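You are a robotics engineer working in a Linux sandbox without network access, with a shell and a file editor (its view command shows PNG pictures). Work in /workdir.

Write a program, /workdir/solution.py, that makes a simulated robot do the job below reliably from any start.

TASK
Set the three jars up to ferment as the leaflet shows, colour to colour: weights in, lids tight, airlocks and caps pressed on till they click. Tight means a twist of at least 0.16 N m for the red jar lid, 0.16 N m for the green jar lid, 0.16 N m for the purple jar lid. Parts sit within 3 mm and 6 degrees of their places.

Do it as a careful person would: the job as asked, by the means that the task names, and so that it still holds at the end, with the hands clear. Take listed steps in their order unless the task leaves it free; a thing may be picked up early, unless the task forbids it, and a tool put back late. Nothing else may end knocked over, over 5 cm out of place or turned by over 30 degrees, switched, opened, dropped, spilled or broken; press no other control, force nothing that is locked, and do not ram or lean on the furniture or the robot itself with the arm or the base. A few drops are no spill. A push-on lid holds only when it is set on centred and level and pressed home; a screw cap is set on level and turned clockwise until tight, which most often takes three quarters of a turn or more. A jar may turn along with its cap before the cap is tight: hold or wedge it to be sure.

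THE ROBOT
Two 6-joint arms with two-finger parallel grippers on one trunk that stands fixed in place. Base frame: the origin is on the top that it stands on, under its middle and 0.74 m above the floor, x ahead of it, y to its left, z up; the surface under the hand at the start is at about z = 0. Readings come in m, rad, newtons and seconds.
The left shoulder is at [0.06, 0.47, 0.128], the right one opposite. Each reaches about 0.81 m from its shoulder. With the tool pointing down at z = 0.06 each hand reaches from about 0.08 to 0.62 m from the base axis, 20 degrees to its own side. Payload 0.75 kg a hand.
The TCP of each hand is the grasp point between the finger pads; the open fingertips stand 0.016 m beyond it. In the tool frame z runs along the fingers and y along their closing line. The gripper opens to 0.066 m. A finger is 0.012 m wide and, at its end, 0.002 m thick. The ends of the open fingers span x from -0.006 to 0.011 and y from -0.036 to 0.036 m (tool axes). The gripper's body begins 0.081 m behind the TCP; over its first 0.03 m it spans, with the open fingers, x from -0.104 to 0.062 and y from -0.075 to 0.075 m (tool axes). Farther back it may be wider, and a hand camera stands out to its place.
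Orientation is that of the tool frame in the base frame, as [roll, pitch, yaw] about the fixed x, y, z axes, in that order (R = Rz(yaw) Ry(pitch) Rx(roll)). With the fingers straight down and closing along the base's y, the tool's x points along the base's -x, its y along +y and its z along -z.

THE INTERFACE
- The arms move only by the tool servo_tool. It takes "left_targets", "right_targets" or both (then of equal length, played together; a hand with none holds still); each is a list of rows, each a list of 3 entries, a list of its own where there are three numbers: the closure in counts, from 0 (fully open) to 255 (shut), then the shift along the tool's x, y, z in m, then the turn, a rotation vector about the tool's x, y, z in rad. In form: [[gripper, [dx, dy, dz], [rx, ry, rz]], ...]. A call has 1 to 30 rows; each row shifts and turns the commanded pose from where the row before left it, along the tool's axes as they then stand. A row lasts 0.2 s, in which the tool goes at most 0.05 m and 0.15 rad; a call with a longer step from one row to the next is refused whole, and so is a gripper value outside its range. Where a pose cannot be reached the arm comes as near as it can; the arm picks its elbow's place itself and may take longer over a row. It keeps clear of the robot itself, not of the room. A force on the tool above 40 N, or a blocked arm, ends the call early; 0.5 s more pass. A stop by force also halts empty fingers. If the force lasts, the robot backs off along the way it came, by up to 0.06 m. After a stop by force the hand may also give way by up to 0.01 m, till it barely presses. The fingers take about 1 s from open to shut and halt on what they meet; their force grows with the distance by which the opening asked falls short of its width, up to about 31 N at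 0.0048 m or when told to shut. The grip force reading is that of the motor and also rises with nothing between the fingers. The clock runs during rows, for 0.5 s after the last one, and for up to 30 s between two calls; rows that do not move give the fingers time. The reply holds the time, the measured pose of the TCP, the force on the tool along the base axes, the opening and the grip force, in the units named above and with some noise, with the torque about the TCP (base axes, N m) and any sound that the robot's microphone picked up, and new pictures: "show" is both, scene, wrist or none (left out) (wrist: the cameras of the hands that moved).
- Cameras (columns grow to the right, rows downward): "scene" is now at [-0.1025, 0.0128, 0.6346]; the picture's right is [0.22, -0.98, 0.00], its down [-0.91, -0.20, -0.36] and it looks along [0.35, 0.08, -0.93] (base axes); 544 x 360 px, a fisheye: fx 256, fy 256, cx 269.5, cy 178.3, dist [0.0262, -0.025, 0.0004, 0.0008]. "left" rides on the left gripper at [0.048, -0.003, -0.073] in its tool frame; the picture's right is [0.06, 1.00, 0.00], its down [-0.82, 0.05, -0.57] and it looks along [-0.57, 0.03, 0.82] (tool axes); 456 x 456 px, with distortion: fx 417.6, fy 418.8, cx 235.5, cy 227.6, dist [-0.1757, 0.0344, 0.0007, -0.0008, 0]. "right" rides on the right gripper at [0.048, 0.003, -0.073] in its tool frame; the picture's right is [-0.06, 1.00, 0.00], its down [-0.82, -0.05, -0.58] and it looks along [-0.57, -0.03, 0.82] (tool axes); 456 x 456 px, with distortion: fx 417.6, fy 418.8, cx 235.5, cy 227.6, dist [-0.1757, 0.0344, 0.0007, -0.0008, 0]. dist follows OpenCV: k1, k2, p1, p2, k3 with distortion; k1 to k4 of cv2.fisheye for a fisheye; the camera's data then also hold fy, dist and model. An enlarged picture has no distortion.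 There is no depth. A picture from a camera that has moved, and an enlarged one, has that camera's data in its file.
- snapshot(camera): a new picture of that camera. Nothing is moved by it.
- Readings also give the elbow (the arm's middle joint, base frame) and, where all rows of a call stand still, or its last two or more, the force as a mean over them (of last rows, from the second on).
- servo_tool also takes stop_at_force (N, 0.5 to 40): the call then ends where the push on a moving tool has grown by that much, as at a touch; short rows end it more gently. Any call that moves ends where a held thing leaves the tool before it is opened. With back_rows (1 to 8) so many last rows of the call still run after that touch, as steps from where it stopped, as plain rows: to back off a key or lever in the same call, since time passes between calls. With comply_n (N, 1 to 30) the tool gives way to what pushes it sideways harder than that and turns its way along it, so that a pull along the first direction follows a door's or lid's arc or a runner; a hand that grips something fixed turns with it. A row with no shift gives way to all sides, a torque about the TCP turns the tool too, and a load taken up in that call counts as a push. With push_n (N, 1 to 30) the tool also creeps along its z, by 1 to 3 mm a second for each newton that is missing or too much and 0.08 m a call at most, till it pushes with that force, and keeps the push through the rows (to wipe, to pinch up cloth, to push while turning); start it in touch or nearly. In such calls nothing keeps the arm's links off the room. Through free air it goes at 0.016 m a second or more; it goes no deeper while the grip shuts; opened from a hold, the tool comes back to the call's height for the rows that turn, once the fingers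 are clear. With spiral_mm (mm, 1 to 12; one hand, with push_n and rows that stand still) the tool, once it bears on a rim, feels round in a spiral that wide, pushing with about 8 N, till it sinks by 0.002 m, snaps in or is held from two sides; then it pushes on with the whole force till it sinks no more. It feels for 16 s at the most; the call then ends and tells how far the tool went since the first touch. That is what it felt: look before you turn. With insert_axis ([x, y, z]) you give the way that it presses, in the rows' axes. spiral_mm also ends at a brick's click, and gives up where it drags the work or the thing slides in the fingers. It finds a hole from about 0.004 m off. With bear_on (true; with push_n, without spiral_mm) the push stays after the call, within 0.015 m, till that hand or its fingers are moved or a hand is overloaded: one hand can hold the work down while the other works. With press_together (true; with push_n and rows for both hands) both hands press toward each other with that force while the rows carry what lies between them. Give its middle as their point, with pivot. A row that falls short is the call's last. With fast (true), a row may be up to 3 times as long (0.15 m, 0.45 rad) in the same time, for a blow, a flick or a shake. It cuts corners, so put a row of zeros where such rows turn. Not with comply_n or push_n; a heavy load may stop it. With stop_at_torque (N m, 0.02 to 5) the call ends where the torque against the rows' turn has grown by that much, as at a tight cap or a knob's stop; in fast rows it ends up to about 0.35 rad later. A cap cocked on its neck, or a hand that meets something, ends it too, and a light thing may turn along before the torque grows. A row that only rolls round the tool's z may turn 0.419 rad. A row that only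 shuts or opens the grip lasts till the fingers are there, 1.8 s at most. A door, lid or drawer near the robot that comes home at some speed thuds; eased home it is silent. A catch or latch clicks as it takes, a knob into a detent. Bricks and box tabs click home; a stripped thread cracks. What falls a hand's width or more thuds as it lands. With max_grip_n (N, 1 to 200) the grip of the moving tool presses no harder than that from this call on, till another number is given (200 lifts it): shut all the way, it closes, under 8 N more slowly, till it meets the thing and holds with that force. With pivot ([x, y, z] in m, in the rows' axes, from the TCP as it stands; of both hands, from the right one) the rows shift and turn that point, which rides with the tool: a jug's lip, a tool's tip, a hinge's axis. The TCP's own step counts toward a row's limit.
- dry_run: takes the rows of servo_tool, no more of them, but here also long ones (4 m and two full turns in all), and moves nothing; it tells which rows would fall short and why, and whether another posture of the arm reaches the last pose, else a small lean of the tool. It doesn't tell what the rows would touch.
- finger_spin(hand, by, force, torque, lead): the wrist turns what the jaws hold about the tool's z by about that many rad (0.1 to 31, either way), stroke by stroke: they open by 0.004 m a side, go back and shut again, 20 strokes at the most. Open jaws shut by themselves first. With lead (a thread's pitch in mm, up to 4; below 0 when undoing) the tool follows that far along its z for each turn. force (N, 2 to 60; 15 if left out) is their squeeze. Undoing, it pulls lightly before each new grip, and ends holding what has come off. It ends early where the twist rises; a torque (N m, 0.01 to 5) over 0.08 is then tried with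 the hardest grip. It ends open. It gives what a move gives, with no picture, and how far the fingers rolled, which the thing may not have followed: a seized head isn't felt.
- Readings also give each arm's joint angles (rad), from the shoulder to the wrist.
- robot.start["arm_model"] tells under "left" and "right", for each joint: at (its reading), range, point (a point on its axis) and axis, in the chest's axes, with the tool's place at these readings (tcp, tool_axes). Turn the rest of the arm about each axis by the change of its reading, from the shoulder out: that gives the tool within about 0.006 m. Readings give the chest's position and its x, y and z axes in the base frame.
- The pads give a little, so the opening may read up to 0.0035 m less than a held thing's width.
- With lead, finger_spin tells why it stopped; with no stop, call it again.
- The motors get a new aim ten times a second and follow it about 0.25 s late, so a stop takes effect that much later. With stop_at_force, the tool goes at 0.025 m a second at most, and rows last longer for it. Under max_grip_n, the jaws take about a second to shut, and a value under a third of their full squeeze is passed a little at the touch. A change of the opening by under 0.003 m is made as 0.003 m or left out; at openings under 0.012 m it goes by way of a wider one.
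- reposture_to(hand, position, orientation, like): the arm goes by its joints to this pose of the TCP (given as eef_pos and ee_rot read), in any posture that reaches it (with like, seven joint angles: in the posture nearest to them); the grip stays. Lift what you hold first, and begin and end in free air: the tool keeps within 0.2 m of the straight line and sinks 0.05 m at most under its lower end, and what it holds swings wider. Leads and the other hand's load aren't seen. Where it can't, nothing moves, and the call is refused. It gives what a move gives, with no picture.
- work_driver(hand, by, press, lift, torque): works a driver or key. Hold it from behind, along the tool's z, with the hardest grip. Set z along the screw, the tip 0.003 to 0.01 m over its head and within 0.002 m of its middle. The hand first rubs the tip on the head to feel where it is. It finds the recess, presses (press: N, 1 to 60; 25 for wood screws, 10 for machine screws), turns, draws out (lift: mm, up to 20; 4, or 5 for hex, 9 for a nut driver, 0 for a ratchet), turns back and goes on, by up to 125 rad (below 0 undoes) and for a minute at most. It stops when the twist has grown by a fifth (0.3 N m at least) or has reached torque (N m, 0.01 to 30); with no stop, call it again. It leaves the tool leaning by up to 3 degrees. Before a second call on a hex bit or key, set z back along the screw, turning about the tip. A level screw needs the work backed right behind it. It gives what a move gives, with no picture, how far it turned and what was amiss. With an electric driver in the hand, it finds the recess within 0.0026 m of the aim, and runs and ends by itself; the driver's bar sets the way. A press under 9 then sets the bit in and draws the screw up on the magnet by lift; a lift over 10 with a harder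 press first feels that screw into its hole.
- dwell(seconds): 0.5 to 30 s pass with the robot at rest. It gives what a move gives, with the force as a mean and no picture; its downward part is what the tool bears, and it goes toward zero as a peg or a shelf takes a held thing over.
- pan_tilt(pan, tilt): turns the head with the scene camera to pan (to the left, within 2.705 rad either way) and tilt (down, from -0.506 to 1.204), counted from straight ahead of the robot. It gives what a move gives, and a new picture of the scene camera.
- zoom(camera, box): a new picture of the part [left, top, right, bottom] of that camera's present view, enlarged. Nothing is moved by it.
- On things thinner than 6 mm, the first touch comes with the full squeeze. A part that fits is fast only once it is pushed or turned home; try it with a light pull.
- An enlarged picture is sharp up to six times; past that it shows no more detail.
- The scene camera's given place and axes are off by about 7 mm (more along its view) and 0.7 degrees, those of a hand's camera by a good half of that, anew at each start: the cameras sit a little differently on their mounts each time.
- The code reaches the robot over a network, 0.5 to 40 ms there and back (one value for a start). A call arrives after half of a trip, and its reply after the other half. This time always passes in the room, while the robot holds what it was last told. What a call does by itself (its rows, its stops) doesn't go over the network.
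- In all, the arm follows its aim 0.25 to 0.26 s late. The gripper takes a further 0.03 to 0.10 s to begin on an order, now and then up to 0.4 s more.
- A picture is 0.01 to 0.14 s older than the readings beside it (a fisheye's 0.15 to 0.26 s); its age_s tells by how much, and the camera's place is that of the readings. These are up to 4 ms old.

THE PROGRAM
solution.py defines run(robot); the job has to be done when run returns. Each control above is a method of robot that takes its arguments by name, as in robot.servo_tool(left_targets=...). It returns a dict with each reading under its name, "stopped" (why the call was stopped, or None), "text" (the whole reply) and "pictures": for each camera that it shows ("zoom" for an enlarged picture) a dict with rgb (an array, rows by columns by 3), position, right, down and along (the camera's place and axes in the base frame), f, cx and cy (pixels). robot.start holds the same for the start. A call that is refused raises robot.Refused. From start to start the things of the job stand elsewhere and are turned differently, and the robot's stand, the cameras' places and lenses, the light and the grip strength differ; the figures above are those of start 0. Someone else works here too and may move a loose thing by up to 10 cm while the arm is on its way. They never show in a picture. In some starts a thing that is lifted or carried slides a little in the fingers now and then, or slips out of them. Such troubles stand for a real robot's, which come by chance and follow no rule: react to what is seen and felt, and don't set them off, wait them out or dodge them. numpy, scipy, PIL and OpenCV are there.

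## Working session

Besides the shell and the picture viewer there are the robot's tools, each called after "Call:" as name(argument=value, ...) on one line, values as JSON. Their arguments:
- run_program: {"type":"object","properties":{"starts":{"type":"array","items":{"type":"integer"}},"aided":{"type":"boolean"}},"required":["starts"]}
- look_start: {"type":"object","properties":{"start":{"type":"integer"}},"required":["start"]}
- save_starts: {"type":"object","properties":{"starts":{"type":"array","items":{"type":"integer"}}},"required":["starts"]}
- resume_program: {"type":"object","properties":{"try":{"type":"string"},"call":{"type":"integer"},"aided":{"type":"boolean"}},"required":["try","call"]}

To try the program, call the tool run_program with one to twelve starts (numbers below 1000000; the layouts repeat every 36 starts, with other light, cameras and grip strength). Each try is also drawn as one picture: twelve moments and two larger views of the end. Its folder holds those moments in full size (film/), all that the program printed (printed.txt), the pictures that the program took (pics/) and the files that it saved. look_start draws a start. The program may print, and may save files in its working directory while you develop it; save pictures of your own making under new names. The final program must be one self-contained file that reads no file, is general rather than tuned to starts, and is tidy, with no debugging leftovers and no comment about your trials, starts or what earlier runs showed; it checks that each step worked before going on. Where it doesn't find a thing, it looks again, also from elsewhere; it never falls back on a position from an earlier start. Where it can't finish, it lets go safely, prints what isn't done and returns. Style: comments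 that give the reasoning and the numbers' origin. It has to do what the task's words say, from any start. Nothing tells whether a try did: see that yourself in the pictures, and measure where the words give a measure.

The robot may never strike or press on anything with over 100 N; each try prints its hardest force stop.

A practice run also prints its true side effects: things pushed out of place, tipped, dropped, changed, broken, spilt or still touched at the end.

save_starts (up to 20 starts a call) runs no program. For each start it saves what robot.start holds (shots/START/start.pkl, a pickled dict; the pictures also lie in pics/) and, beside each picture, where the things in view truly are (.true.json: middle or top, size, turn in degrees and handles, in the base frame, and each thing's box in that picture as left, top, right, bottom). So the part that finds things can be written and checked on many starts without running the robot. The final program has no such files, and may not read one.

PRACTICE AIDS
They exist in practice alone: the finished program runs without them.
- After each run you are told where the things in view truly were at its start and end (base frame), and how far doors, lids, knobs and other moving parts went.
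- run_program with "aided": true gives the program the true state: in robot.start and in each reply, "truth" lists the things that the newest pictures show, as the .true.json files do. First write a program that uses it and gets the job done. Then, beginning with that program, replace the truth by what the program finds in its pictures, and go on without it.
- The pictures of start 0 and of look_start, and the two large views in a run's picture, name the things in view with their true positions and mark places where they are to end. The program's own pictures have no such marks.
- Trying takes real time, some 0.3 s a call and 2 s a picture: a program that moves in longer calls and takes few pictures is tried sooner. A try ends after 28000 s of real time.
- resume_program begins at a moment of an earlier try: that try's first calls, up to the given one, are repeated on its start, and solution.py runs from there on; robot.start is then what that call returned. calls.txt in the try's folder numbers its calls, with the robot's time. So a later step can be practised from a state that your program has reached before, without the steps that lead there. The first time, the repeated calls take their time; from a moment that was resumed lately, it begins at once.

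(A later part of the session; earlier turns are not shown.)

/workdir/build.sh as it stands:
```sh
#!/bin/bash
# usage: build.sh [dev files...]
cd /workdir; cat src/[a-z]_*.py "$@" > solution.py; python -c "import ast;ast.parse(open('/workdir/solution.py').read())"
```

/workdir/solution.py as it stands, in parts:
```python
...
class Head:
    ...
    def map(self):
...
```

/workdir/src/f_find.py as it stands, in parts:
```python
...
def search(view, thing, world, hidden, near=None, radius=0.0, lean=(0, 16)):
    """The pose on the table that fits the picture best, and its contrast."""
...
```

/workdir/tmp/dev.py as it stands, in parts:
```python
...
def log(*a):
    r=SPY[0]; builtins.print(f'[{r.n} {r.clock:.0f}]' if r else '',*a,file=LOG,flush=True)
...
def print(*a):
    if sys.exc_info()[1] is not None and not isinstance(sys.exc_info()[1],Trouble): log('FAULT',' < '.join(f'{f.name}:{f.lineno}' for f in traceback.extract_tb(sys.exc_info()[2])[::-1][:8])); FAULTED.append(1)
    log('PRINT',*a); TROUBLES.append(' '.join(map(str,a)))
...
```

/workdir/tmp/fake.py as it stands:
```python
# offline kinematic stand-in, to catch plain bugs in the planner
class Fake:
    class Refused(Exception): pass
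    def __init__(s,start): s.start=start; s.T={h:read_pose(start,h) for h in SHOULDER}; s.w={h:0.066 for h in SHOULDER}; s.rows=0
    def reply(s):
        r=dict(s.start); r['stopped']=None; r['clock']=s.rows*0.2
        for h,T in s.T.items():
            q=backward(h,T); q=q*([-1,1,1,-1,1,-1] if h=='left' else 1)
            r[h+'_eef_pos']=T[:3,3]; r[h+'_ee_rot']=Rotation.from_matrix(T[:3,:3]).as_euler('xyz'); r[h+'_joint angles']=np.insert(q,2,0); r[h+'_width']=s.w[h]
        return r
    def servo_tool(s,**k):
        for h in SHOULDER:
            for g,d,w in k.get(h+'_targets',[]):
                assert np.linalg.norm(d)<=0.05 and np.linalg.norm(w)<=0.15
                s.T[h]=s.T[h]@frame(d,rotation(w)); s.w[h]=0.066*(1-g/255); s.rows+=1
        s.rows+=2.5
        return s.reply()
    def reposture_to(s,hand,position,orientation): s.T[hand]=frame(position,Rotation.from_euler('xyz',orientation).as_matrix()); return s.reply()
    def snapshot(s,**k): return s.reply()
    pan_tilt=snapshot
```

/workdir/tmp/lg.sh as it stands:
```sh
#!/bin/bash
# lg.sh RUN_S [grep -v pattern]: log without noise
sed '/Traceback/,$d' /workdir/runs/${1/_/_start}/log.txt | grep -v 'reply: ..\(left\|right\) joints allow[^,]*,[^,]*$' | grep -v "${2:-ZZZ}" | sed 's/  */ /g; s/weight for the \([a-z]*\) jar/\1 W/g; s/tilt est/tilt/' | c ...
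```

Call:
resume_program(try="037_start35", call=611, aided=true)

```text
start 35: the program ran to its end; ended at 1085 s after 10 calls; force stops 0; side effects: none; picture: runs/042_start35/film.png
truly, at the start (base frame, m): jar of peppers middle [0.514, 0.472, 0.055], turned 131.0 degrees; glass weight middle [0.508, 0.385, 0.012], turned -2.0 degrees; jar of pickles middle [0.226, 0.349, 0.055], turned -69.0 degrees; glass weight middle [0.367, 0.371, 0.012], turned 149.0 degrees; jar of beets middle [0.362, 0.543, 0.055], turned -34.0 degrees; glass weight middle [0.582, 0.267, 0.012], turned -19.0 degrees; red jar lid middle [0.33, -0.419, 0.011], turned 78.0 degrees; red airlock middle [0.426, -0.03, 0.016], turned -132.0 degrees; red airlock cap middle [0.157, 0.152, 0.007], turned 141.0 degrees; green jar lid middle [0.244, -0.26, 0.011], turned -97.0 degrees; green airlock middle [0.491, -0.031, 0.016], turned 110.0 degrees; green airlock cap middle [0.036, -0.103, 0.007], turned 56.0 degrees; purple jar lid middle [0.248, 0.016, 0.011], turned 73.0 degrees; purple airlock middle [0.483, 0.127, 0.016], turned -89.0 degrees; purple airlock cap middle [0.127, 0.019, 0.007], turned -14.0 degrees; airlock block middle [0.42, -0.275, 0.011], turned -90.0 degrees
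truly, at the end (base frame, m): jar of peppers middle [0.35, 0.155, 0.065], turned -2.0 degrees; jar of pickles middle [0.35, 0.05, 0.065], turned 178.0 degrees; jar of beets middle [0.35, -0.054, 0.065], turned 180.0 degrees; red jar lid middle [0.35, 0.155, 0.118], turned 27.0 degrees; red airlock middle [0.224, -0.106, 0.016], turned -129.0 degrees; red airlock cap middle [0.157, 0.152, 0.007], turned 141.0 degrees; green jar lid middle [0.35, 0.05, 0.118], turned 127.0 degrees; green airlock middle [0.491, -0.031, 0.016], turned 110.0 degrees; green airlock cap middle [0.036, -0.103, 0.007], turned 56.0 degrees; purple jar lid middle [0.35, -0.054, 0.118], turned -165.0 degrees; purple airlock middle [0.483, 0.127, 0.016], turned -89.0 degrees; purple airlock cap middle [0.127, 0.019, 0.007], turned -14.0 degrees
[499 1068] resume /workdir/runs/037_start35/state_499.pkl left 1.4338
[499 1068] resume /workdir/runs/037_start35/state_499.pkl right 2.0529
[499 1068]    let go purple lid off [ 0.1 -0.6 -1. ] [  0.1  -0.2 172.7] F [ 5.  8. -0.] Tz 0.00 w 54.2
[502 1071]   CLINGS purple lid along 0.73 behind 0.55 rise 9 at [346.  -52.3 117. ] true-est [-4. -6. 11.] tilt est 0 true 4 s0
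[505 1075]   clings purple lid along 0.55 behind 0.82 rise 17 at [346.  -52.3 117. ] true-est [0. 1. 1.] tilt est 0 true 0 s1
[508 1078]   confirm purple lid True [-1.1  0.6  0.9] [ 0.1 -0.2] at [346.  -52.3 117. ] true-est [0. 1. 1.] tilt est 0 true 0 turned 0 s2

calls 509 pics 3 cpu 1 MB 103 troubles -1 faults 0 |  |
```

```bash
cd /workdir; ./build.sh tmp/dev.py; timeout 500 python tmp/smoke.py 18 2>&1 | tail -5; df -h /workdir | tail -1
```

```text
calls 557 pics 558 cpu 92 MB 326 troubles 0 faults 0 | All three jars are set up. | rJ[-62 255 -10] gJ[ 43 315 -10] pJ[-303  222  -10] rW[ -20 -131  -84] gW[-123  -86  -84] pW[120 -40 -84] rL[  12 -599  -97] gL[-151 -444  -97] pL[ 111 -134  -97] rA[ 142 -323 -134] gA[-172 -771 -134] pA[ 366 -289 -134] rC[ -89 -630 -181] gC[ 177 -676 -181] pC[ 258 -476 -181]
/tmp/tmp8or35nnr/log.txt
/dev/vda        252G   11G   71G  13% /
```

Call:
run_program(starts=[71,48,60,70,40,46,55,39,44,69], aided=true)

```text
start 71: the program ran to its end; ended at 1521 s after 945 calls; force stops 0; side effects: none; picture: runs/043_start71/film.png
truly, at the start (base frame, m): jar of peppers middle [0.514, 0.472, 0.055], turned 131.0 degrees; glass weight middle [0.508, 0.385, 0.012], turned -2.0 degrees; jar of pickles middle [0.226, 0.349, 0.055], turned -69.0 degrees; glass weight middle [0.367, 0.371, 0.012], turned 149.0 degrees; jar of beets middle [0.362, 0.543, 0.055], turned -34.0 degrees; glass weight middle [0.582, 0.267, 0.012], turned -19.0 degrees; red jar lid middle [0.33, -0.419, 0.011], turned 78.0 degrees; red airlock middle [0.426, -0.03, 0.016], turned -132.0 degrees; red airlock cap middle [0.157, 0.152, 0.007], turned 141.0 degrees; green jar lid middle [0.244, -0.26, 0.011], turned -97.0 degrees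; green airlock middle [0.491, -0.031, 0.016], turned 110.0 degrees; green airlock cap middle [0.036, -0.103, 0.007], turned 56.0 degrees; purple jar lid middle [0.248, 0.016, 0.011], turned 73.0 degrees; purple airlock middle [0.483, 0.127, 0.016], turned -89.0 degrees; purple airlock cap middle [0.127, 0.019, 0.007], turned -14.0 degrees; airlock block middle [0.42, -0.275, 0.011], turned -90.0 degrees
truly, at the end (base frame, m): jar of peppers middle [0.35, 0.155, 0.065], turned -1.0 degrees; jar of pickles middle [0.35, 0.05, 0.065], turned 180.0 degrees; jar of beets middle [0.351, -0.054, 0.065], turned 180.0 degrees; red jar lid middle [0.35, 0.155, 0.118], turned 24.0 degrees; red airlock middle [0.35, 0.155, 0.16], turned 39.0 degrees; red airlock cap middle [0.35, 0.155, 0.198], turned -169.0 degrees; green jar lid middle [0.35, 0.05, 0.118], turned 159.0 degrees; green airlock middle [0.35, 0.05, 0.16], turned 172.0 degrees; green airlock cap middle [0.35, 0.05, 0.198], turned -84.0 degrees; purple jar lid middle [0.351, -0.054, 0.118], turned 154.0 degrees; purple airlock middle [0.351, -0.054, 0.16], turned 173.0 degrees; purple airlock cap middle [0.351, -0.054, 0.198], turned -104.0 degrees
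calls 945 pics 285 cpu 190 MB 342 troubles 0 faults 0 | All three jars are set up. |

start 48: the program ran to its end; ended at 1431 s after 863 calls; force stops 0; side effects: none; picture: runs/043_start48/film.png
truly, at the start (base frame, m): jar of peppers middle [0.164, 0.104, 0.055], turned 62.0 degrees; glass weight middle [0.316, 0.221, 0.012], turned 31.0 degrees; jar of pickles middle [0.064, 0.169, 0.055], turned 53.0 degrees; glass weight middle [0.174, 0.205, 0.012], turned -97.0 degrees; jar of beets middle [0.349, 0.34, 0.055], turned -138.0 degrees; glass weight middle [0.341, 0.434, 0.012], turned 59.0 degrees; red jar lid middle [0.095, -0.275, 0.011], turned -125.0 degrees; red airlock middle [0.288, -0.315, 0.016], turned -151.0 degrees; red airlock cap middle [0.182, -0.165, 0.007], turned -140.0 degrees; green jar lid middle [0.415, 0.069, 0.011], turned -114.0 degrees; green airlock middle [0.326, -0.193, 0.016], turned -120.0 degrees; green airlock cap middle [0.463, -0.343, 0.007], turned 178.0 degrees; purple jar lid middle [0.129, 0.01, 0.011], turned -155.0 degrees; purple airlock middle [0.428, -0.397, 0.016], turned 59.0 degrees; purple airlock cap middle [0.422, -0.139, 0.007], turned 151.0 degrees; leaflet middle [0.602, -0.042, 0.133], turned -87.0 degrees
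truly, at the end (base frame, m): jar of peppers middle [0.299, 0.105, 0.065], turned 90.0 degrees; glass weight middle [0.3, 0.001, 0.106], turned 110.0 degrees; jar of pickles middle [0.3, 0.0, 0.065], turned -1.0 degrees; glass weight middle [0.302, -0.106, 0.106], turned -136.0 degrees; jar of beets middle [0.3, -0.105, 0.065], turned 88.0 degrees; red jar lid middle [0.299, 0.105, 0.118], turned 53.0 degrees; red airlock middle [0.299, 0.105, 0.16], turned -150.0 degrees; red airlock cap middle [0.299, 0.105, 0.198], turned -110.0 degrees; green jar lid middle [0.3, 0.0, 0.118], turned 34.0 degrees; green airlock middle [0.3, 0.0, 0.16], turned -83.0 degrees; green airlock cap middle [0.3, 0.0, 0.198], turned 117.0 degrees; purple jar lid middle [0.3, -0.105, 0.118], turned 54.0 degrees; purple airlock middle [0.3, -0.105, 0.16], turned -56.0 degrees; purple airlock cap middle [0.3, -0.105, 0.198], turned -139.0 degrees; airlock block middle [0.378, -0.312, 0.011], turned -95.0 degrees
calls 863 pics 289 cpu 190 MB 337 troubles 0 faults 0 | All three jars are set up. |

start 60: the program ran to its end; ended at 1530 s after 939 calls; force stops 0; side effects: none; picture: runs/043_start60/film.png
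truly, at the start (base frame, m): jar of peppers middle [0.446, 0.364, 0.055], turned -69.0 degrees; glass weight middle [0.363, 0.521, 0.012], turned -66.0 degrees; jar of pickles middle [0.267, 0.594, 0.055], turned 30.0 degrees; glass weight middle [0.194, 0.305, 0.012], turned -108.0 degrees; jar of beets middle [0.27, 0.365, 0.055], turned 167.0 degrees; glass weight middle [0.433, 0.476, 0.012], turned 97.0 degrees; red jar lid middle [0.414, -0.424, 0.011], turned 35.0 degrees; red airlock middle [0.166, -0.092, 0.016], turned -1.0 degrees; red airlock cap middle [0.227, -0.239, 0.007], turned 132.0 degrees; green jar lid middle [0.202, 0.102, 0.011], turned -135.0 degrees; green airlock middle [0.257, -0.088, 0.016], turned -89.0 degrees; green airlock cap middle [0.445, 0.176, 0.007], turned -122.0 degrees; purple jar lid middle [0.452, -0.025, 0.011], turned -172.0 degrees; purple airlock middle [0.405, -0.092, 0.016], turned 168.0 degrees; purple airlock cap middle [0.501, -0.275, 0.007], turned -23.0 degrees; airlock block middle [0.42, -0.225, 0.011], turned -90.0 degrees
truly, at the end (base frame, m): jar of peppers middle [0.35, 0.205, 0.065], turned -89.0 degrees; jar of pickles middle [0.35, 0.1, 0.065], turned -91.0 degrees; glass weight middle [0.35, -0.004, 0.106], turned 150.0 degrees; jar of beets middle [0.35, -0.005, 0.065], turned 89.0 degrees; red jar lid middle [0.35, 0.205, 0.118], turned 38.0 degrees; red airlock middle [0.35, 0.205, 0.16], turned -179.0 degrees; red airlock cap middle [0.35, 0.205, 0.198], turned -148.0 degrees; green jar lid middle [0.35, 0.1, 0.118], turned 73.0 degrees; green airlock middle [0.35, 0.1, 0.16], turned -156.0 degrees; green airlock cap middle [0.35, 0.1, 0.198], turned -21.0 degrees; purple jar lid middle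 [0.35, -0.005, 0.118], turned 10.0 degrees; purple airlock middle [0.35, -0.005, 0.16], turned 162.0 degrees; purple airlock cap middle [0.35, -0.005, 0.198], turned 37.0 degrees
calls 939 pics 284 cpu 186 MB 393 troubles 0 faults 0 | All three jars are set up. |

start 70: the program ran to its end; ended at 1377 s after 817 calls; force stops 0; side effects: none; picture: runs/043_start70/film.png
truly, at the start (base frame, m): jar of peppers middle [0.372, 0.459, 0.055], turned -6.0 degrees; glass weight middle [0.418, 0.318, 0.012], turned 90.0 degrees; jar of pickles middle [0.466, 0.15, 0.055], turned -14.0 degrees; glass weight middle [0.203, 0.417, 0.012], turned -169.0 degrees; jar of beets middle [0.346, 0.572, 0.055], turned 38.0 degrees; glass weight middle [0.297, 0.296, 0.012], turned 47.0 degrees; red jar lid middle [0.518, -0.32, 0.011], turned -43.0 degrees; red airlock middle [0.401, -0.115, 0.054], turned 162.0 degrees; red airlock cap middle [0.21, 0.219, 0.007], turned 36.0 degrees; green jar lid middle [0.265, -0.08, 0.011], turned 124.0 degrees; green airlock middle [0.21, -0.238, 0.016], turned 122.0 degrees; green airlock cap middle [0.054, -0.311, 0.007], turned -29.0 degrees; purple jar lid middle [0.163, -0.081, 0.011], turned 105.0 degrees; purple airlock middle [0.509, -0.186, 0.016], turned -58.0 degrees; purple airlock cap middle [0.445, 0.006, 0.007], turned 57.0 degrees; airlock block middle [0.392, -0.182, 0.011], turned -98.0 degrees
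truly, at the end (base frame, m): jar of peppers middle [0.35, 0.205, 0.065], turned -91.0 degrees; jar of pickles middle [0.349, 0.1, 0.065], turned -90.0 degrees; jar of beets middle [0.35, -0.005, 0.065], turned 0.0 degrees; red jar lid middle [0.35, 0.205, 0.118], turned -9.0 degrees; red airlock middle [0.35, 0.205, 0.16], turned -115.0 degrees; red airlock cap middle [0.35, 0.205, 0.198], turned 51.0 degrees; green jar lid middle [0.349, 0.1, 0.118], turned 10.0 degrees; green airlock middle [0.349, 0.1, 0.16], turned -158.0 degrees; green airlock cap middle [0.349, 0.1, 0.198], turned 100.0 degrees; purple jar lid middle [0.35, -0.005, 0.118], turned -39.0 degrees; purple airlock middle [0.35, -0.005, 0.16], turned -179.0 degrees; purple airlock cap middle [0.35, -0.005, 0.198], turned -5.0 degrees
calls 817 pics 273 cpu 176 MB 335 troubles 0 faults 0 | All three jars are set up. |

start 40: the program ran to its end; ended at 1468 s after 825 calls; force stops 0; side effects: none; picture: runs/043_start40/film.png
truly, at the start (base frame, m): jar of peppers middle [0.279, 0.553, 0.055], turned -85.0 degrees; glass weight middle [0.185, 0.007, 0.012], turned 178.0 degrees; jar of pickles middle [0.177, 0.187, 0.055], turned -97.0 degrees; glass weight middle [0.296, 0.267, 0.012], turned -179.0 degrees; jar of beets middle [0.487, 0.264, 0.055], turned -12.0 degrees; glass weight middle [0.186, 0.356, 0.012], turned 106.0 degrees; red jar lid middle [0.13, -0.33, 0.011], turned -111.0 degrees; red airlock middle [0.419, -0.055, 0.016], turned 118.0 degrees; red airlock cap middle [0.226, -0.23, 0.007], turned -106.0 degrees; green jar lid middle [0.568, -0.393, 0.011], turned -50.0 degrees; green airlock middle [0.237, -0.217, 0.03], turned 93.0 degrees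; green airlock cap middle [0.204, -0.366, 0.007], turned -170.0 degrees; purple jar lid middle [0.377, -0.498, 0.011], turned -36.0 degrees; purple airlock middle [0.159, -0.191, 0.016], turned 20.0 degrees; purple airlock cap middle [0.138, -0.076, 0.007], turned -138.0 degrees; airlock block middle [0.42, -0.325, 0.011], turned -90.0 degrees
truly, at the end (base frame, m): jar of peppers middle [0.35, 0.105, 0.065], turned 179.0 degrees; jar of pickles middle [0.35, 0.0, 0.065], turned 180.0 degrees; glass weight middle [0.348, 0.0, 0.106], turned 89.0 degrees; jar of beets middle [0.35, -0.105, 0.065], turned -1.0 degrees; glass weight middle [0.35, 0.105, 0.106], turned -6.0 degrees; red jar lid middle [0.35, 0.105, 0.118], turned -172.0 degrees; red airlock middle [0.35, 0.105, 0.16], turned -147.0 degrees; red airlock cap middle [0.35, 0.105, 0.198], turned 4.0 degrees; green jar lid middle [0.35, 0.0, 0.118], turned 111.0 degrees; green airlock middle [0.35, 0.0, 0.16], turned 179.0 degrees; green airlock cap middle [0.35, 0.0, 0.198], turned 0.0 degrees; purple jar lid middle [0.35, -0.105, 0.118], turned 164.0 degrees; purple airlock middle [0.35, -0.105, 0.16], turned 161.0 degrees; purple airlock cap middle [0.35, -0.105, 0.198], turned -99.0 degrees; airlock block middle [0.42, -0.325, 0.011], turned -90.0 degrees
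calls 825 pics 288 cpu 211 MB 509 troubles 1 faults 0 | All three jars are set up. |

start 46: the program ran to its end; ended at 1535 s after 923 calls; force stops 0; side effects: none; picture: runs/043_start46/film.png
truly, at the start (base frame, m): jar of peppers middle [0.465, 0.169, 0.055], turned -130.0 degrees; glass weight middle [0.441, 0.372, 0.012], turned 169.0 degrees; jar of pickles middle [0.575, 0.551, 0.055], turned -96.0 degrees; glass weight middle [0.398, 0.525, 0.012], turned -127.0 degrees; jar of beets middle [0.26, 0.245, 0.055], turned -2.0 degrees; glass weight middle [0.248, 0.13, 0.012], turned -32.0 degrees; red jar lid middle [0.304, -0.333, 0.011], turned -111.0 degrees; red airlock middle [0.265, -0.097, 0.016], turned 108.0 degrees; red airlock cap middle [0.127, -0.253, 0.007], turned 77.0 degrees; green jar lid middle [0.412, -0.439, 0.011], turned -27.0 degrees; green airlock middle [0.343, -0.191, 0.016], turned 96.0 degrees; green airlock cap middle [0.487, 0.027, 0.007], turned 164.0 degrees; purple jar lid middle [0.165, 0.087, 0.011], turned 6.0 degrees; purple airlock middle [0.413, 0.048, 0.016], turned -101.0 degrees; purple airlock cap middle [0.235, -0.251, 0.007], turned -116.0 degrees; airlock block middle [0.433, -0.211, 0.011], turned -56.0 degrees
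truly, at the end (base frame, m): jar of peppers middle [0.35, 0.205, 0.065], turned 179.0 degrees; jar of pickles middle [0.35, 0.1, 0.065], turned 179.0 degrees; jar of beets middle [0.349, -0.005, 0.065], turned -90.0 degrees; red jar lid middle [0.35, 0.205, 0.118], turned 28.0 degrees; red airlock middle [0.35, 0.205, 0.16], turned 20.0 degrees; red airlock cap middle [0.35, 0.205, 0.198], turned 24.0 degrees; green jar lid middle [0.35, 0.1, 0.118], turned 144.0 degrees; green airlock middle [0.35, 0.1, 0.16], turned -143.0 degrees; green airlock cap middle [0.35, 0.1, 0.198], turned 134.0 degrees; purple jar lid middle [0.349, -0.005, 0.118], turned 36.0 degrees; purple airlock middle [0.349, -0.005, 0.16], turned 174.0 degrees; purple airlock cap middle [0.349, -0.005, 0.198], turned 163.0 degrees
calls 923 pics 291 cpu 192 MB 336 troubles 0 faults 0 | All three jars are set up. |

start 55: the program ran to its end; ended at 1386 s after 859 calls; force stops 0; side effects: none; picture: runs/043_start55/film.png
truly, at the start (base frame, m): jar of peppers middle [0.317, 0.336, 0.055], turned -159.0 degrees; glass weight middle [0.476, 0.034, 0.012], turned -141.0 degrees; jar of pickles middle [0.118, 0.077, 0.055], turned -109.0 degrees; glass weight middle [0.462, 0.131, 0.012], turned 140.0 degrees; jar of beets middle [0.293, 0.434, 0.055], turned 63.0 degrees; glass weight middle [0.254, 0.16, 0.012], turned 37.0 degrees; red jar lid middle [0.028, -0.24, 0.011], turned 132.0 degrees; red airlock middle [0.062, -0.312, 0.016], turned -106.0 degrees; red airlock cap middle [0.227, -0.037, 0.007], turned 135.0 degrees; green jar lid middle [0.455, -0.098, 0.011], turned -95.0 degrees; green airlock middle [0.345, -0.221, 0.016], turned 170.0 degrees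; green airlock cap middle [0.308, -0.387, 0.007], turned 96.0 degrees; purple jar lid middle [0.552, -0.329, 0.011], turned -21.0 degrees; purple airlock middle [0.224, -0.472, 0.016], turned -140.0 degrees; purple airlock cap middle [0.241, -0.294, 0.007], turned -76.0 degrees; airlock block middle [0.42, -0.325, 0.011], turned -90.0 degrees
truly, at the end (base frame, m): jar of peppers middle [0.35, 0.105, 0.065], turned 89.0 degrees; jar of pickles middle [0.35, 0.0, 0.065], turned -91.0 degrees; jar of beets middle [0.349, -0.106, 0.065], turned 90.0 degrees; red jar lid middle [0.35, 0.105, 0.118], turned -73.0 degrees; red airlock middle [0.35, 0.105, 0.16], turned -153.0 degrees; red airlock cap middle [0.35, 0.105, 0.198], turned 115.0 degrees; green jar lid middle [0.35, 0.0, 0.118], turned 34.0 degrees; green airlock middle [0.35, 0.0, 0.16], turned 180.0 degrees; green airlock cap middle [0.35, 0.0, 0.198], turned 46.0 degrees; purple jar lid middle [0.349, -0.106, 0.118], turned -175.0 degrees; purple airlock middle [0.349, -0.106, 0.16], turned -58.0 degrees; purple airlock cap middle [0.349, -0.106, 0.198], turned -146.0 degrees; airlock block middle [0.42, -0.325, 0.011], turned -90.0 degrees
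calls 859 pics 275 cpu 173 MB 335 troubles 0 faults 0 | All three jars are set up. |

start 39: the program ran to its end; ended at 1463 s after 839 calls; force stops 1, the hardest at 40 N; side effects: none; picture: runs/043_start39/film.png
truly, at the start (base frame, m): jar of peppers middle [0.43, 0.425, 0.055], turned -73.0 degrees; glass weight middle [0.163, 0.084, 0.012], turned 109.0 degrees; jar of pickles middle [0.463, 0.147, 0.055], turned 134.0 degrees; glass weight middle [0.22, 0.461, 0.012], turned 20.0 degrees; jar of beets middle [0.309, 0.552, 0.055], turned -52.0 degrees; glass weight middle [0.204, 0.181, 0.012], turned -98.0 degrees; red jar lid middle [0.181, -0.041, 0.011], turned -75.0 degrees; red airlock middle [0.148, -0.332, 0.016], turned -112.0 degrees; red airlock cap middle [0.307, -0.156, 0.007], turned -25.0 degrees; green jar lid middle [0.458, 0.035, 0.011], turned -39.0 degrees; green airlock middle [0.504, -0.232, 0.016], turned 10.0 degrees; green airlock cap middle [0.089, -0.349, 0.007], turned 79.0 degrees; purple jar lid middle [0.359, -0.377, 0.011], turned 178.0 degrees; purple airlock middle [0.285, 0.045, 0.016], turned 88.0 degrees; purple airlock cap middle [0.32, -0.3, 0.007], turned -139.0 degrees; airlock block middle [0.431, -0.231, 0.011], turned -86.0 degrees
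truly, at the end (base frame, m): jar of peppers middle [0.35, 0.155, 0.065], turned 179.0 degrees; jar of pickles middle [0.35, 0.05, 0.065], turned 89.0 degrees; jar of beets middle [0.35, -0.055, 0.065], turned -91.0 degrees; red jar lid middle [0.35, 0.155, 0.118], turned 110.0 degrees; red airlock middle [0.35, 0.155, 0.16], turned -156.0 degrees; red airlock cap middle [0.35, 0.155, 0.198], turned -20.0 degrees; green jar lid middle [0.35, 0.05, 0.118], turned 113.0 degrees; green airlock middle [0.35, 0.05, 0.16], turned 99.0 degrees; green airlock cap middle [0.35, 0.05, 0.198], turned -100.0 degrees; purple jar lid middle [0.35, -0.055, 0.118], turned -31.0 degrees; purple airlock middle [0.35, -0.055, 0.16], turned -92.0 degrees; purple airlock cap middle [0.35, -0.055, 0.198], turned -39.0 degrees
calls 839 pics 283 cpu 196 MB 336 troubles 0 faults 0 | All three jars are set up. |

start 44: the program ran to its end; ended at 1485 s after 916 calls; force stops 2, the hardest at 40 N; side effects: none; picture: runs/043_start44/film.png
truly, at the start (base frame, m): jar of peppers middle [0.116, 0.162, 0.055], turned -61.0 degrees; glass weight middle [0.19, 0.049, 0.012], turned -49.0 degrees; jar of pickles middle [0.373, 0.509, 0.055], turned -62.0 degrees; glass weight middle [0.265, 0.523, 0.012], turned 177.0 degrees; jar of beets middle [0.191, 0.256, 0.055], turned 34.0 degrees; glass weight middle [0.316, 0.324, 0.012], turned 78.0 degrees; red jar lid middle [0.246, -0.141, 0.011], turned -137.0 degrees; red airlock middle [0.123, -0.256, 0.016], turned -34.0 degrees; red airlock cap middle [0.2, 0.126, 0.007], turned 120.0 degrees; green jar lid middle [0.151, -0.36, 0.011], turned -111.0 degrees; green airlock middle [0.399, -0.019, 0.016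], turned -64.0 degrees; green airlock cap middle [0.318, -0.384, 0.007], turned 159.0 degrees; purple jar lid middle [0.093, -0.152, 0.011], turned 146.0 degrees; purple airlock middle [0.454, -0.214, 0.016], turned 57.0 degrees; purple airlock cap middle [0.091, 0.043, 0.007], turned -13.0 degrees; airlock block middle [0.37, -0.225, 0.011], turned -90.0 degrees
truly, at the end (base frame, m): jar of peppers middle [0.3, 0.205, 0.065], turned -92.0 degrees; glass weight middle [0.3, -0.003, 0.106], turned -52.0 degrees; jar of pickles middle [0.3, 0.1, 0.065], turned -180.0 degrees; jar of beets middle [0.3, -0.005, 0.065], turned -1.0 degrees; red jar lid middle [0.3, 0.205, 0.118], turned 68.0 degrees; red airlock middle [0.3, 0.205, 0.16], turned 66.0 degrees; red airlock cap middle [0.3, 0.205, 0.198], turned 160.0 degrees; green jar lid middle [0.3, 0.1, 0.118], turned 138.0 degrees; green airlock middle [0.3, 0.1, 0.16], turned -161.0 degrees; green airlock cap middle [0.3, 0.1, 0.198], turned 39.0 degrees; purple jar lid middle [0.3, -0.005, 0.118], turned -65.0 degrees; purple airlock middle [0.3, -0.005, 0.16], turned -178.0 degrees; purple airlock cap middle [0.3, -0.005, 0.198], turned -103.0 degrees
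calls 916 pics 295 cpu 196 MB 335 troubles 1 faults 0 | All three jars are set up. |

start 69: the program ran to its end; ended at 1322 s after 801 calls; force stops 0; side effects: none; picture: runs/043_start69/film.png
truly, at the start (base frame, m): jar of peppers middle [0.162, 0.27, 0.055], turned 62.0 degrees; glass weight middle [0.455, 0.119, 0.012], turned 113.0 degrees; jar of pickles middle [0.273, 0.479, 0.055], turned 51.0 degrees; glass weight middle [0.245, 0.149, 0.012], turned -21.0 degrees; jar of beets middle [0.399, 0.357, 0.055], turned 40.0 degrees; glass weight middle [0.477, 0.218, 0.012], turned -69.0 degrees; red jar lid middle [0.186, -0.346, 0.011], turned -88.0 degrees; red airlock middle [0.263, -0.098, 0.016], turned -11.0 degrees; red airlock cap middle [0.139, 0.039, 0.007], turned -119.0 degrees; green jar lid middle [0.228, 0.075, 0.011], turned -85.0 degrees; green airlock middle [0.413, -0.368, 0.016], turned 175.0 degrees; green airlock cap middle [0.37, -0.4, 0.007], turned 104.0 degrees; purple jar lid middle [0.171, -0.209, 0.011], turned -55.0 degrees; purple airlock middle [0.442, -0.046, 0.016], turned 69.0 degrees; purple airlock cap middle [0.166, -0.124, 0.007], turned 54.0 degrees; airlock block middle [0.383, -0.253, 0.011], turned -93.0 degrees
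truly, at the end (base frame, m): jar of peppers middle [0.35, 0.205, 0.065], turned -1.0 degrees; jar of pickles middle [0.35, 0.1, 0.065], turned -1.0 degrees; jar of beets middle [0.35, -0.005, 0.065], turned -91.0 degrees; red jar lid middle [0.35, 0.205, 0.118], turned 98.0 degrees; red airlock middle [0.35, 0.205, 0.16], turned 37.0 degrees; red airlock cap middle [0.35, 0.205, 0.198], turned -89.0 degrees; green jar lid middle [0.35, 0.1, 0.118], turned 169.0 degrees; green airlock middle [0.35, 0.1, 0.16], turned -152.0 degrees; green airlock cap middle [0.35, 0.1, 0.198], turned 23.0 degrees; purple jar lid middle [0.35, -0.005, 0.118], turned 32.0 degrees; purple airlock middle [0.35, -0.005, 0.16], turned -175.0 degrees; purple airlock cap middle [0.35, -0.005, 0.198], turned 124.0 degrees
calls 801 pics 268 cpu 179 MB 335 troubles 0 faults 0 | All three jars are set up. |
```

```bash
cd /workdir; grep -h CLINGS runs/043_*/log.txt | cut -c1-200; python - <<'E'
import glob,re,collections,numpy as np
d=collections.defaultdict(list)
for f in glob.glob('/workdir/runs/043_*/log.txt'):
    for l in open(f):
        m=re.search(r'(?i)clings .*?(jar|lid|airlock|cap)? along ([\d.]+) behind ([\d.]+) rise (-?\d+)',l)
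        if m: d['weight' if 'weight' in l else m[1]].append((float(m[2])-float(m[3]),int(m[4])))
for k,v in d.items(): v=np.array(v); print(k,len(v),'diff',np.percentile(v[:,0],[0,50,90,100]).round(2),'rise',np.percentile(v[:,1],[0,50,100]))
E
for s in 40 44; do echo == $s; tmp/lg.sh 043_$s | grep -v "All three" | grep -B8 -A8 PRINT | cut -c1-220; done; grep -h -B4 -A3 "force" runs/043_start{39,44}/log.txt | grep -B4 -A3 "stopped" | cut -c1-200; grep -h END runs/043_*/log.txt | grep -i weight | awk '{print $(NF-3),$(NF-2),$(NF-1),$NF}' | sort | uniq -c | sort -k1nr | head -40
```

```text
jar 31 diff [-0.18 -0.11 -0.09 -0.07] rise [15. 18. 22.]
weight 33 diff [-0.28 -0.12 -0.09 -0.08] rise [12. 15. 18.]
lid 45 diff [-0.38 -0.29 -0.21 -0.15] rise [ 8. 15. 24.]
airlock 45 diff [-0.36 -0.19 -0.13 -0.1 ] rise [10. 14. 18.]
cap 33 diff [-0.37 -0.23 -0.13 -0.06] rise [11. 15. 21.]
== 40
[13 10] survey 12.1s 15 of 16 s0 
 BAD red airlock (0.47) at [ 197.7 -214. 16. ] true-est [222.2 163.4 0. ] tilt 90 true 90 true [420. -50.7 16. ]
 BAD green airlock (0.86) at [ 246.2 -215.7 16. ] true-est [-9.6 4.6 14. ] tilt 90 true 90 true [ 236.6 -211.1 30. ]
 BAD red cap (0.00) no pose true [ 225.5 -224. 7. ]
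[37 78] calibrated left [3. 1. 2. 2. 3. 2. 2. 1. 2. 2. 1. 1.] err [-1.4 0.4 -0.1 3. 0. 1.1 -0. -0. -0.1 0.1] [ 4.7 6. 0.4 -0.3 -0.1 1.7] mount [ 2. 1.2 -2.9]
[63 144] calibrated right [3. 1. 1. 3. 2. 1. 2. 1. 2. 2. 2. 4.] err [-0.2 0.1 -0.5 -1.6 0.8 0.6 -0. 0. 0. 0. ] [-4.2 8.6 -2.5 -0. -0.2 2.7] mount [ 1.8 -2.3 -2.2]
[68 164] sight LOST red airlock at [ 197.7 -214. 16. ] true-est [222.2 163.4 0. ] tilt 90 true 90 s2
[68 164] PRINT red airlock: the red airlock is not where it was
[78 179] survey 2.3s 15 of 16 s3 
 BAD red airlock (0.42) at [399.6 -73.6 16. ] true-est [20.4 23. 0. ] tilt 90 true 90 true [420. -50.7 16. ]
 BAD green airlock (0.94) at [ 246.2 -215.7 16. ] true-est [-9.6 4.6 14. ] tilt 90 true 90 true [ 236.6 -211.1 30. ]
 BAD red cap (0.00) no pose true [ 225.5 -224. 7. ]
[83 196] sight red airlock chg [20.1 22.4 0.3] at [419.7 -51.2 16.3] true-est [ 0.3 0.6 -0.3] tilt 89 true 90 s5
[87 209] sight green airlock chg [-9.3 4.7 13. ] at [ 236.8 -210.9 29.1] true-est [-0.3 -0.1 0.9] tilt 90 true 90 s7
[91 226] sight purple airlock chg [-1.8 0.5 -1.2] at [ 158.7 -183.8 14.8] true-est [ 0.1 -0.6 1.2] tilt 91 true 90 s9
[93 234] scan red cap None no pose in view: True s10
== 44
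[804 1340] lined up [0. 0. 0.]
[807 1343] lower to -1.0 off [-0.6 0.3 0.8] [-0. -0.1 0.4] F [ 9. 26. 6.] Tz -0.08 w 36.7
[808 1344] bear 3 off [-0.6 -1. 0.6] [-0.2 0.1 0.1] F [-2. -6. 5.] Tz 0.01 w 36.7
[809 1346] bear 6 off [-0.9 -1.5 0.6] [-0.4 0.1 0.1] F [ 4. 13. 16.] Tz 0.02 w 36.7
[810 1347] bear 9 off [-1.3 -3.8 0.9] [-0.7 0.1 0.1] F [ 8. 18. 23.] Tz 0.01 w 36.7
[811 1348] bear 12 off [-1.5 -5.7 0.2] [-1.1 0.2 -0.1] F [ 1. -2. 17.] Tz 0.01 w 36.7
[812 1349] reply: ['stopped in row 3 (right hand): the force on the tool passed its limit at 40 N (the readings are from after the stop); the commanded pose is now the me
[812 1349] bear 15 off [-1.4 -6.7 1.6] [-1.1 0.1 -0.2] F [-2. -7. -3.] Tz -0.05 w 36.7
[812 1349] PRINT green cap: the green cap did not click
[816 1359] hold green cap w=36.7 sc 0.80 chg [-0.3 -0.9 -0.5] [ 0. -3. -0.] at [ 316.4 -379. 23.8] true-est [1.3 0.4 1.2] tilt 3 true 2 s112
[822 1365] lower to -2.0 off [-0.5 -0.2 -0.9] [0.2 0.2 0.3] F [ 5. -4. 13.] Tz 0.28 w 36.7
[822 1365] let go green cap off [-0.5 -0.2 -0.9] [0.2 0.2 0.3] F [ 5. -4. 13.] Tz 0.28 w 36.7
[825 1368] clings green cap along 0.66 behind 0.83 rise 11 at [ 320. -380. 7.] true-est [1.7 0.4 0. ] tilt 0 true 0 s113
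[835 1375] changed: green airlock cap [ 321.7 -379.6 7. ] tilt 0 from [ 311.7 -382.5 7. ]
[835 1375] survey 0.1s 3 of 3 
[835 1375] pick green cap right tilt -36 open 51 h 13 cost 1.9 cpu 186
[837 1382] sight green cap chg [ 1.2 -0.2 -0.3] at [ 321.2 -380.2 6.7] true-est [0.5 0.7 0.3] tilt 0 true 0 s114
[587 1066]    bear 15 off [-0.2 -0.9 -0.5] [-0.1 -0.4 -0.2] F [ 3.  5. 17.] Tz 0.41 w 30.1
[588 1067]    bear 18 off [-0.2 -1.  -0.6] [-0.1 -0.4 -0.1] F [ 5. 21. 25.] Tz -0.13 w 30.1
[589 1068]    bear 21 off [-0.4 -1.4 -0.8] [-0.2 -0.5 -0.2] F [ 3.  8. 22.] Tz 0.49 w 30.1
[590 1070]    bear 24 off [-0.6 -1.5 -0.9] [-0.2 -0.5 -0.3] F [ 4. 13. 28.] Tz 0.35 w 30.1
[591 1071]     reply: ['heard: snap', 'stopped in row 3 (right hand): the force on the tool passed its limit at 40 N (the readings are from after the stop); the commanded pose is now the me']
[591 1071]    bear 27 off [-0.9 -2.  -1.5] [-0.3 -0.4 -0.2] F [0. 4. 1.] Tz -0.26 w 30.1
[591 1071]    let go green airlock off [-1. -2.  1.] [   0.4   -0.5 -160.2] F [0. 4. 1.] Tz -0.26 w 30.1
[595 1074]   clings green airlock along 0.54 behind 0.71 rise 14 at [348.   56.6 159.3] true-est [0.  0.  0.7] tilt est 0 true 0 s85
--
[608 1064]    bear 12 off [-0.2 -1.6  0.6] [-0.1 -0.2 -0.2] F [ 2. 13. 16.] Tz -0.01 w 30.2
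[609 1065]    bear 15 off [-0.8 -2.1  0.5] [-0.1 -0.1 -0.4] F [ 2.  7. 17.] Tz 0.34 w 30.2
[610 1066]    bear 18 off [-1.1 -2.6  0.5] [-0.3 -0.2 -0.4] F [ 2. 15. 20.] Tz 0.37 w 30.2
[611 1067]    bear 21 off [-1.5 -4.   0.3] [-0.3 -0.3 -0.5] F [ 5. 26. 28.] Tz 0.12 w 30.2
[612 1068]     reply: ['heard: snap', 'stopped in row 3 (right hand): the force on the tool passed its limit at 40 N (the readings are from after the stop); the commanded pose is now the me']
[612 1068]    bear 24 off [-1.5 -4.4  0. ] [-0.4 -0.4 -0.6] F [-1. -4. -1.] Tz 0.04 w 30.2
[612 1068]    let go green airlock off [-1.1 -5.1  0.7] [   0.4   -0.7 -150.6] F [-1. -4. -1.] Tz 0.04 w 30.2
[616 1072]   clings green airlock along 0.58 behind 0.76 rise 13 at [295.2 101.5 159.3] true-est [0.  0.  0.7] tilt est 0 true 0 s80
--
[808 1344]    bear 3 off [-0.6 -1.   0.6] [-0.2  0.1  0.1] F [-2. -6.  5.] Tz 0.01 w 36.7
[809 1346]    bear 6 off [-0.9 -1.5  0.6] [-0.4  0.1  0.1] F [ 4. 13. 16.] Tz 0.02 w 36.7
[810 1347]    bear 9 off [-1.3 -3.8  0.9] [-0.7  0.1  0.1] F [ 8. 18. 23.] Tz 0.01 w 36.7
[811 1348]    bear 12 off [-1.5 -5.7  0.2] [-1.1  0.2 -0.1] F [ 1. -2. 17.] Tz 0.01 w 36.7
[812 1349]     reply: ['stopped in row 3 (right hand): the force on the tool passed its limit at 40 N (the readings are from after the stop); the commanded pose is now the me']
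[812 1349]    bear 15 off [-1.4 -6.7  1.6] [-1.1  0.1 -0.2] F [-2. -7. -3.] Tz -0.05 w 36.7
[812 1349] PRINT green cap: the green cap did not click
[816 1359]   hold green cap w=36.7 sc 0.80 chg [-0.3 -0.9 -0.5] [ 0. -3. -0.] at [ 316.4 -379.    23.8] true-est [1.3 0.4 1.2] tilt est 3 true 2 s112
      6 0. 0. -0.] 0
      3 1. 1. -0.] 0
      2 0. 1. -0.] 0
      2 [-1. -1. -0.] 0
      2 [-1. 0. -0.] 0
      2 [-1. 1. -0.] 0
      2 [-2. 0. -0.] 0
      1 0. -1. -0.] 0
      1 0. -2. -0.] 0
      1 0. 2. -0.] 0
      1 1. -0. -0.] 0
      1 1. -2. -0.] 0
      1 1. 0. -0.] 0
      1 1. 2. -0.] 0
      1 2. -1. -0.] 0
      1 [-0. -1. -0.] 0
      1 [-0. 1. -0.] 0
      1 [-1. -0. -0.] 0
```

```bash
cd /workdir; cat build.sh; ./build.sh; cat src/a_geometry.py; grep -h "heard" runs/04[3]_*/log.txt runs/03[5-7]_*/log.txt | grep -o "heard: [a-z ]*" | sort | uniq -c; python - <<'E'
import ast,re,collections
s=open('/workdir/solution.py').read(); t=ast.parse(s)
names=[n.name for n in ast.walk(t) if isinstance(n,(ast.FunctionDef,ast.ClassDef))]
names+=[x.id for n in t.body if isinstance(n,ast.Assign) for tg in n.targets for x in ast.walk(tg) if isinstance(x,ast.Name)]
names+=[a.asname or a.name for n in t.body if isinstance(n,(ast.Import,ast.ImportFrom)) for a in n.names]
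print('once only:',[n for n in names if len(re.findall(r'\b'+n+r'\b',s))<2])
at=collections.Counter(n.attr for n in ast.walk(t) if isinstance(n,ast.Attribute) and isinstance(n.ctx,ast.Load))
print('attrs never read:',{n.attr for n in ast.walk(t) if isinstance(n,ast.Attribute) and isinstance(n.ctx,ast.Store) and not at[n.attr]})
for f in ast.walk(t):
    if isinstance(f,ast.FunctionDef):
        loads={n.id for n in ast.walk(f) if isinstance(n,ast.Name) and isinstance(n.ctx,ast.Load)}
        un=[n.id for n in ast.walk(f) if isinstance(n,ast.Name) and isinstance(n.ctx,ast.Store) and n.id not in loads and n.id!='_']+[a.arg for a in f.args.args if a.arg not in loads and a.arg!='self']
        if un: print(f.name,'unused',un)
print(len(s.splitlines()),'lines; longest',max(map(len,s.splitlines())))
print([l for l in s.splitlines() if re.search(r'(?i)\b(truth|debug|trial|start \d|todo|open\(|pickle\.|earlier run)',l)])
E
```

```text
#!/bin/bash
# usage: build.sh [dev files...]
cd /workdir; cat src/[a-z]_*.py "$@" > solution.py; python -c "import ast;ast.parse(open('/workdir/solution.py').read())"
import contextlib
import copy
import itertools
from collections import namedtuple
from functools import partial

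import cv2
import numpy as np
from scipy.spatial.transform import Rotation

MM = 0.001
DEG = np.pi / 180
AXES = EX, EY, EZ = np.eye(3)


class Trouble(Exception):
    """A step did not go as planned; the caller looks again and retries."""


class Stopped(Trouble):
    """A move ended early, on a force or because the part left the fingers."""


class Lost(Trouble):
    """A part is not where it was thought to be."""


# A picture or a search that yields nothing can leave a calculation without data: that is a trouble too.
FAULTS = (Trouble, ValueError, IndexError, cv2.error)


# ---------------------------------------------------------------- geometry
# A pose is a 4 x 4 matrix. Lengths are in m and angles in rad. Turns, points and
# the kinematics also take whole stacks of angles or poses.

def unit(v):
    return v / (np.linalg.norm(v, axis=-1, keepdims=True) + 1e-12)


def frame(position=(0, 0, 0), axes=np.eye(3)):
    pose = np.eye(4)
    pose[:3, :3], pose[:3, 3] = axes, position
    return pose


def shift(x=0.0, y=0.0, z=0.0):
    return frame((x, y, z))


def rotation(vector):
    return cv2.Rodrigues(np.array(vector, float))[0]


def rotvec(axes):
    return Rotation.from_matrix(axes[:3, :3]).as_rotvec()


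def plane_turn(axis, toward, angle):
    pose = np.zeros(np.shape(angle) + (4, 4)) + np.eye(4)
    pose[..., axis, axis] = pose[..., toward, toward] = np.cos(angle)
    pose[..., toward, axis], pose[..., axis, toward] = np.sin(angle), -np.sin(angle)
    return pose


def turn_y(angle):
    return plane_turn(2, 0, angle)


def turn_z(angle):
    return plane_turn(0, 1, angle)


def inverse(pose):
    return frame(-pose[:3, 3] @ pose[:3, :3], pose[:3, :3].T)


def apply(pose, points):
    origin = pose[:3, 3] if pose.ndim == 2 else pose[..., None, :3, 3]
    return np.asarray(points) @ pose[..., :3, :3].swapaxes(-1, -2) + origin


def nudged(pose, step):
    """The pose shifted by step[:3] and turned about its own origin by step[3:]."""
    return frame(pose[:3, 3] + step[:3], rotation(step[3:]) @ pose[:3, :3])


def difference(goal, pose):
    """The step with which nudged() takes pose to goal."""
    return np.r_[goal[:3, 3] - pose[:3, 3], rotvec(goal[:3, :3] @ pose[:3, :3].T)]


def angle_between(a, b):
    return np.arccos(np.clip(unit(a) @ unit(b), -1, 1))


def grid(*axes):
    return np.stack(np.meshgrid(*axes, indexing='ij'), -1).reshape(-1, len(axes))


def solve(residuals, x, spread, scale, rounds=4):
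    """Gauss-Newton from x, with Cauchy weights (scale: the size of a fair
    residual) and a Gaussian prior of the given spread about zero."""
    for _ in range(rounds):
        r = residuals(x)
        J = np.stack([(residuals(x + d) - r) * 1e3 for d in np.diag(spread) * 1e-3], 1)
        weighted = J.T / (scale ** 2 + r ** 2)
        x = x - spread * np.linalg.solve(weighted @ J + np.eye(len(x)), weighted @ r + x / spread)
    return x


# -------------------------------------------------------------- kinematics
# Waist, shoulder, elbow, forearm roll, wrist pitch and wrist roll. The link
# lengths and the joints' ranges (less a margin) are those of the arm model.

SHOULDER = {'left': np.array([0.06, 0.47, 0.128]), 'right': np.array([0.06, -0.47, 0.128])}
UPPER_ARM, ELBOW_OFFSET, FOREARM, HAND = 0.30585, 0.19595, 0.3, 0.1997
JOINT_LOW = np.array([-2.9, -1.5, 0.42, -2.88, 0.25, -2.88])
JOINT_HIGH = np.array([2.9, 1.15, 2.95, 2.88, 2.13, 2.88])


def chain(side, q):
    """The tool's pose, and for each joint a point on its axis and the axis."""
    q = np.moveaxis(q, -1, 0)
    waist = turn_z(q[0])
    elbow = SHOULDER[side] + (waist @ turn_y(q[1] + ELBOW_OFFSET))[..., :3, 2] * UPPER_ARM
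    fore = waist @ turn_y(q[1] + q[2])
    wrist = elbow + fore[..., :3, 2] * FOREARM
    rolled = fore @ turn_z(q[3])
    tool = rolled @ turn_y(q[4]) @ turn_z(q[5])
    tool[..., :3, 3] = wrist + tool[..., :3, 2] * HAND
    shoulder = np.broadcast_to(SHOULDER[side], elbow.shape)
    axes = [link[..., :3, k] for link, k in ((waist, 2), (waist, 1), (waist, 1), (fore, 2), (rolled, 1), (tool, 2))]
    return tool, np.stack([shoulder, shoulder, elbow, wrist, wrist, wrist], -2), np.stack(axes, -2)


def forward(side, q):
    return chain(side, q)[0]


def jacobian(side, q):
    tool, points, axes = chain(side, q)
    return np.vstack([np.cross(axes, tool[:3, 3] - points).T, axes.T])


def backward(side, tool):
    """Joint angles for a tool pose (elbow up, wrist bent down); nan if it is out of reach."""
    x, y, z = np.moveaxis(tool[..., :3, 3] - tool[..., :3, 2] * HAND - SHOULDER[side], -1, 0)
    waist, out = np.arctan2(y, x), np.hypot(x, y)
    far = np.hypot(out, z)
    far = np.where((far > 0.05) & (far < UPPER_ARM + FOREARM), far, np.nan)
    upper = np.arctan2(out, z) - np.arccos((UPPER_ARM ** 2 + far ** 2 - FOREARM ** 2) / (2 * UPPER_ARM * far))
    fore = np.arctan2(out - UPPER_ARM * np.sin(upper), z - UPPER_ARM * np.cos(upper))
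    W = (turn_z(waist) @ turn_y(fore)).swapaxes(-1, -2) @ tool
    return np.stack([waist, upper - ELBOW_OFFSET, fore - upper + ELBOW_OFFSET, np.arctan2(W[..., 1, 2], W[..., 0, 2]),
                     np.arccos(np.clip(W[..., 2, 2], -1, 1)), np.arctan2(W[..., 2, 1], -W[..., 2, 0])], -1)


def weight_torque(side, q, load=0.0):
    """Torque of the links' weight (rough masses) and of a load at each joint."""
    tool, points, axes = chain(side, q)
    shoulder, elbow, wrist = np.moveaxis(points[..., 1:4, :], -2, 0)
    torque = np.zeros(np.shape(q))
    for mass, centre, joints in ((0.8, 0.3 * shoulder + 0.7 * elbow, 2), (0.7, (elbow + wrist) / 2, 3),
                                 (0.9, wrist + 0.085 * tool[..., :3, 2], 6), (load, tool[..., :3, 3], 6)):
        lever = centre[..., None, :] - points
        torque[..., :joints] += 9.81 * mass * (axes[..., 1] * lever[..., 0] - axes[..., 0] * lever[..., 1])[..., :joints]
    return torque


def read_pose(reply, side):
    return frame(reply[side + '_eef_pos'], Rotation.from_euler('xyz', reply[side + '_ee_rot']).as_matrix())


def read_joints(reply, side):
    """The joint readings, sharpened by the pose reading, which has more digits."""
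    q = np.array(reply[side + '_joint angles'])[[0, 1, 3, 4, 5, 6]]
    if side == 'left':
        q = q * [-1, 1, 1, -1, 1, -1]
    weights = np.array([10, 10, 10, 1, 1, 1])
    J = jacobian(side, q) * weights[:, None]
    error = difference(read_pose(reply, side), forward(side, q)) * weights
    return q + np.linalg.solve(J.T @ J + 0.5 * np.eye(6), J.T @ error)
    227 heard: snap
once only: ['run', '__str__']
attrs never read: set()
2260 lines; longest 133
[]
```

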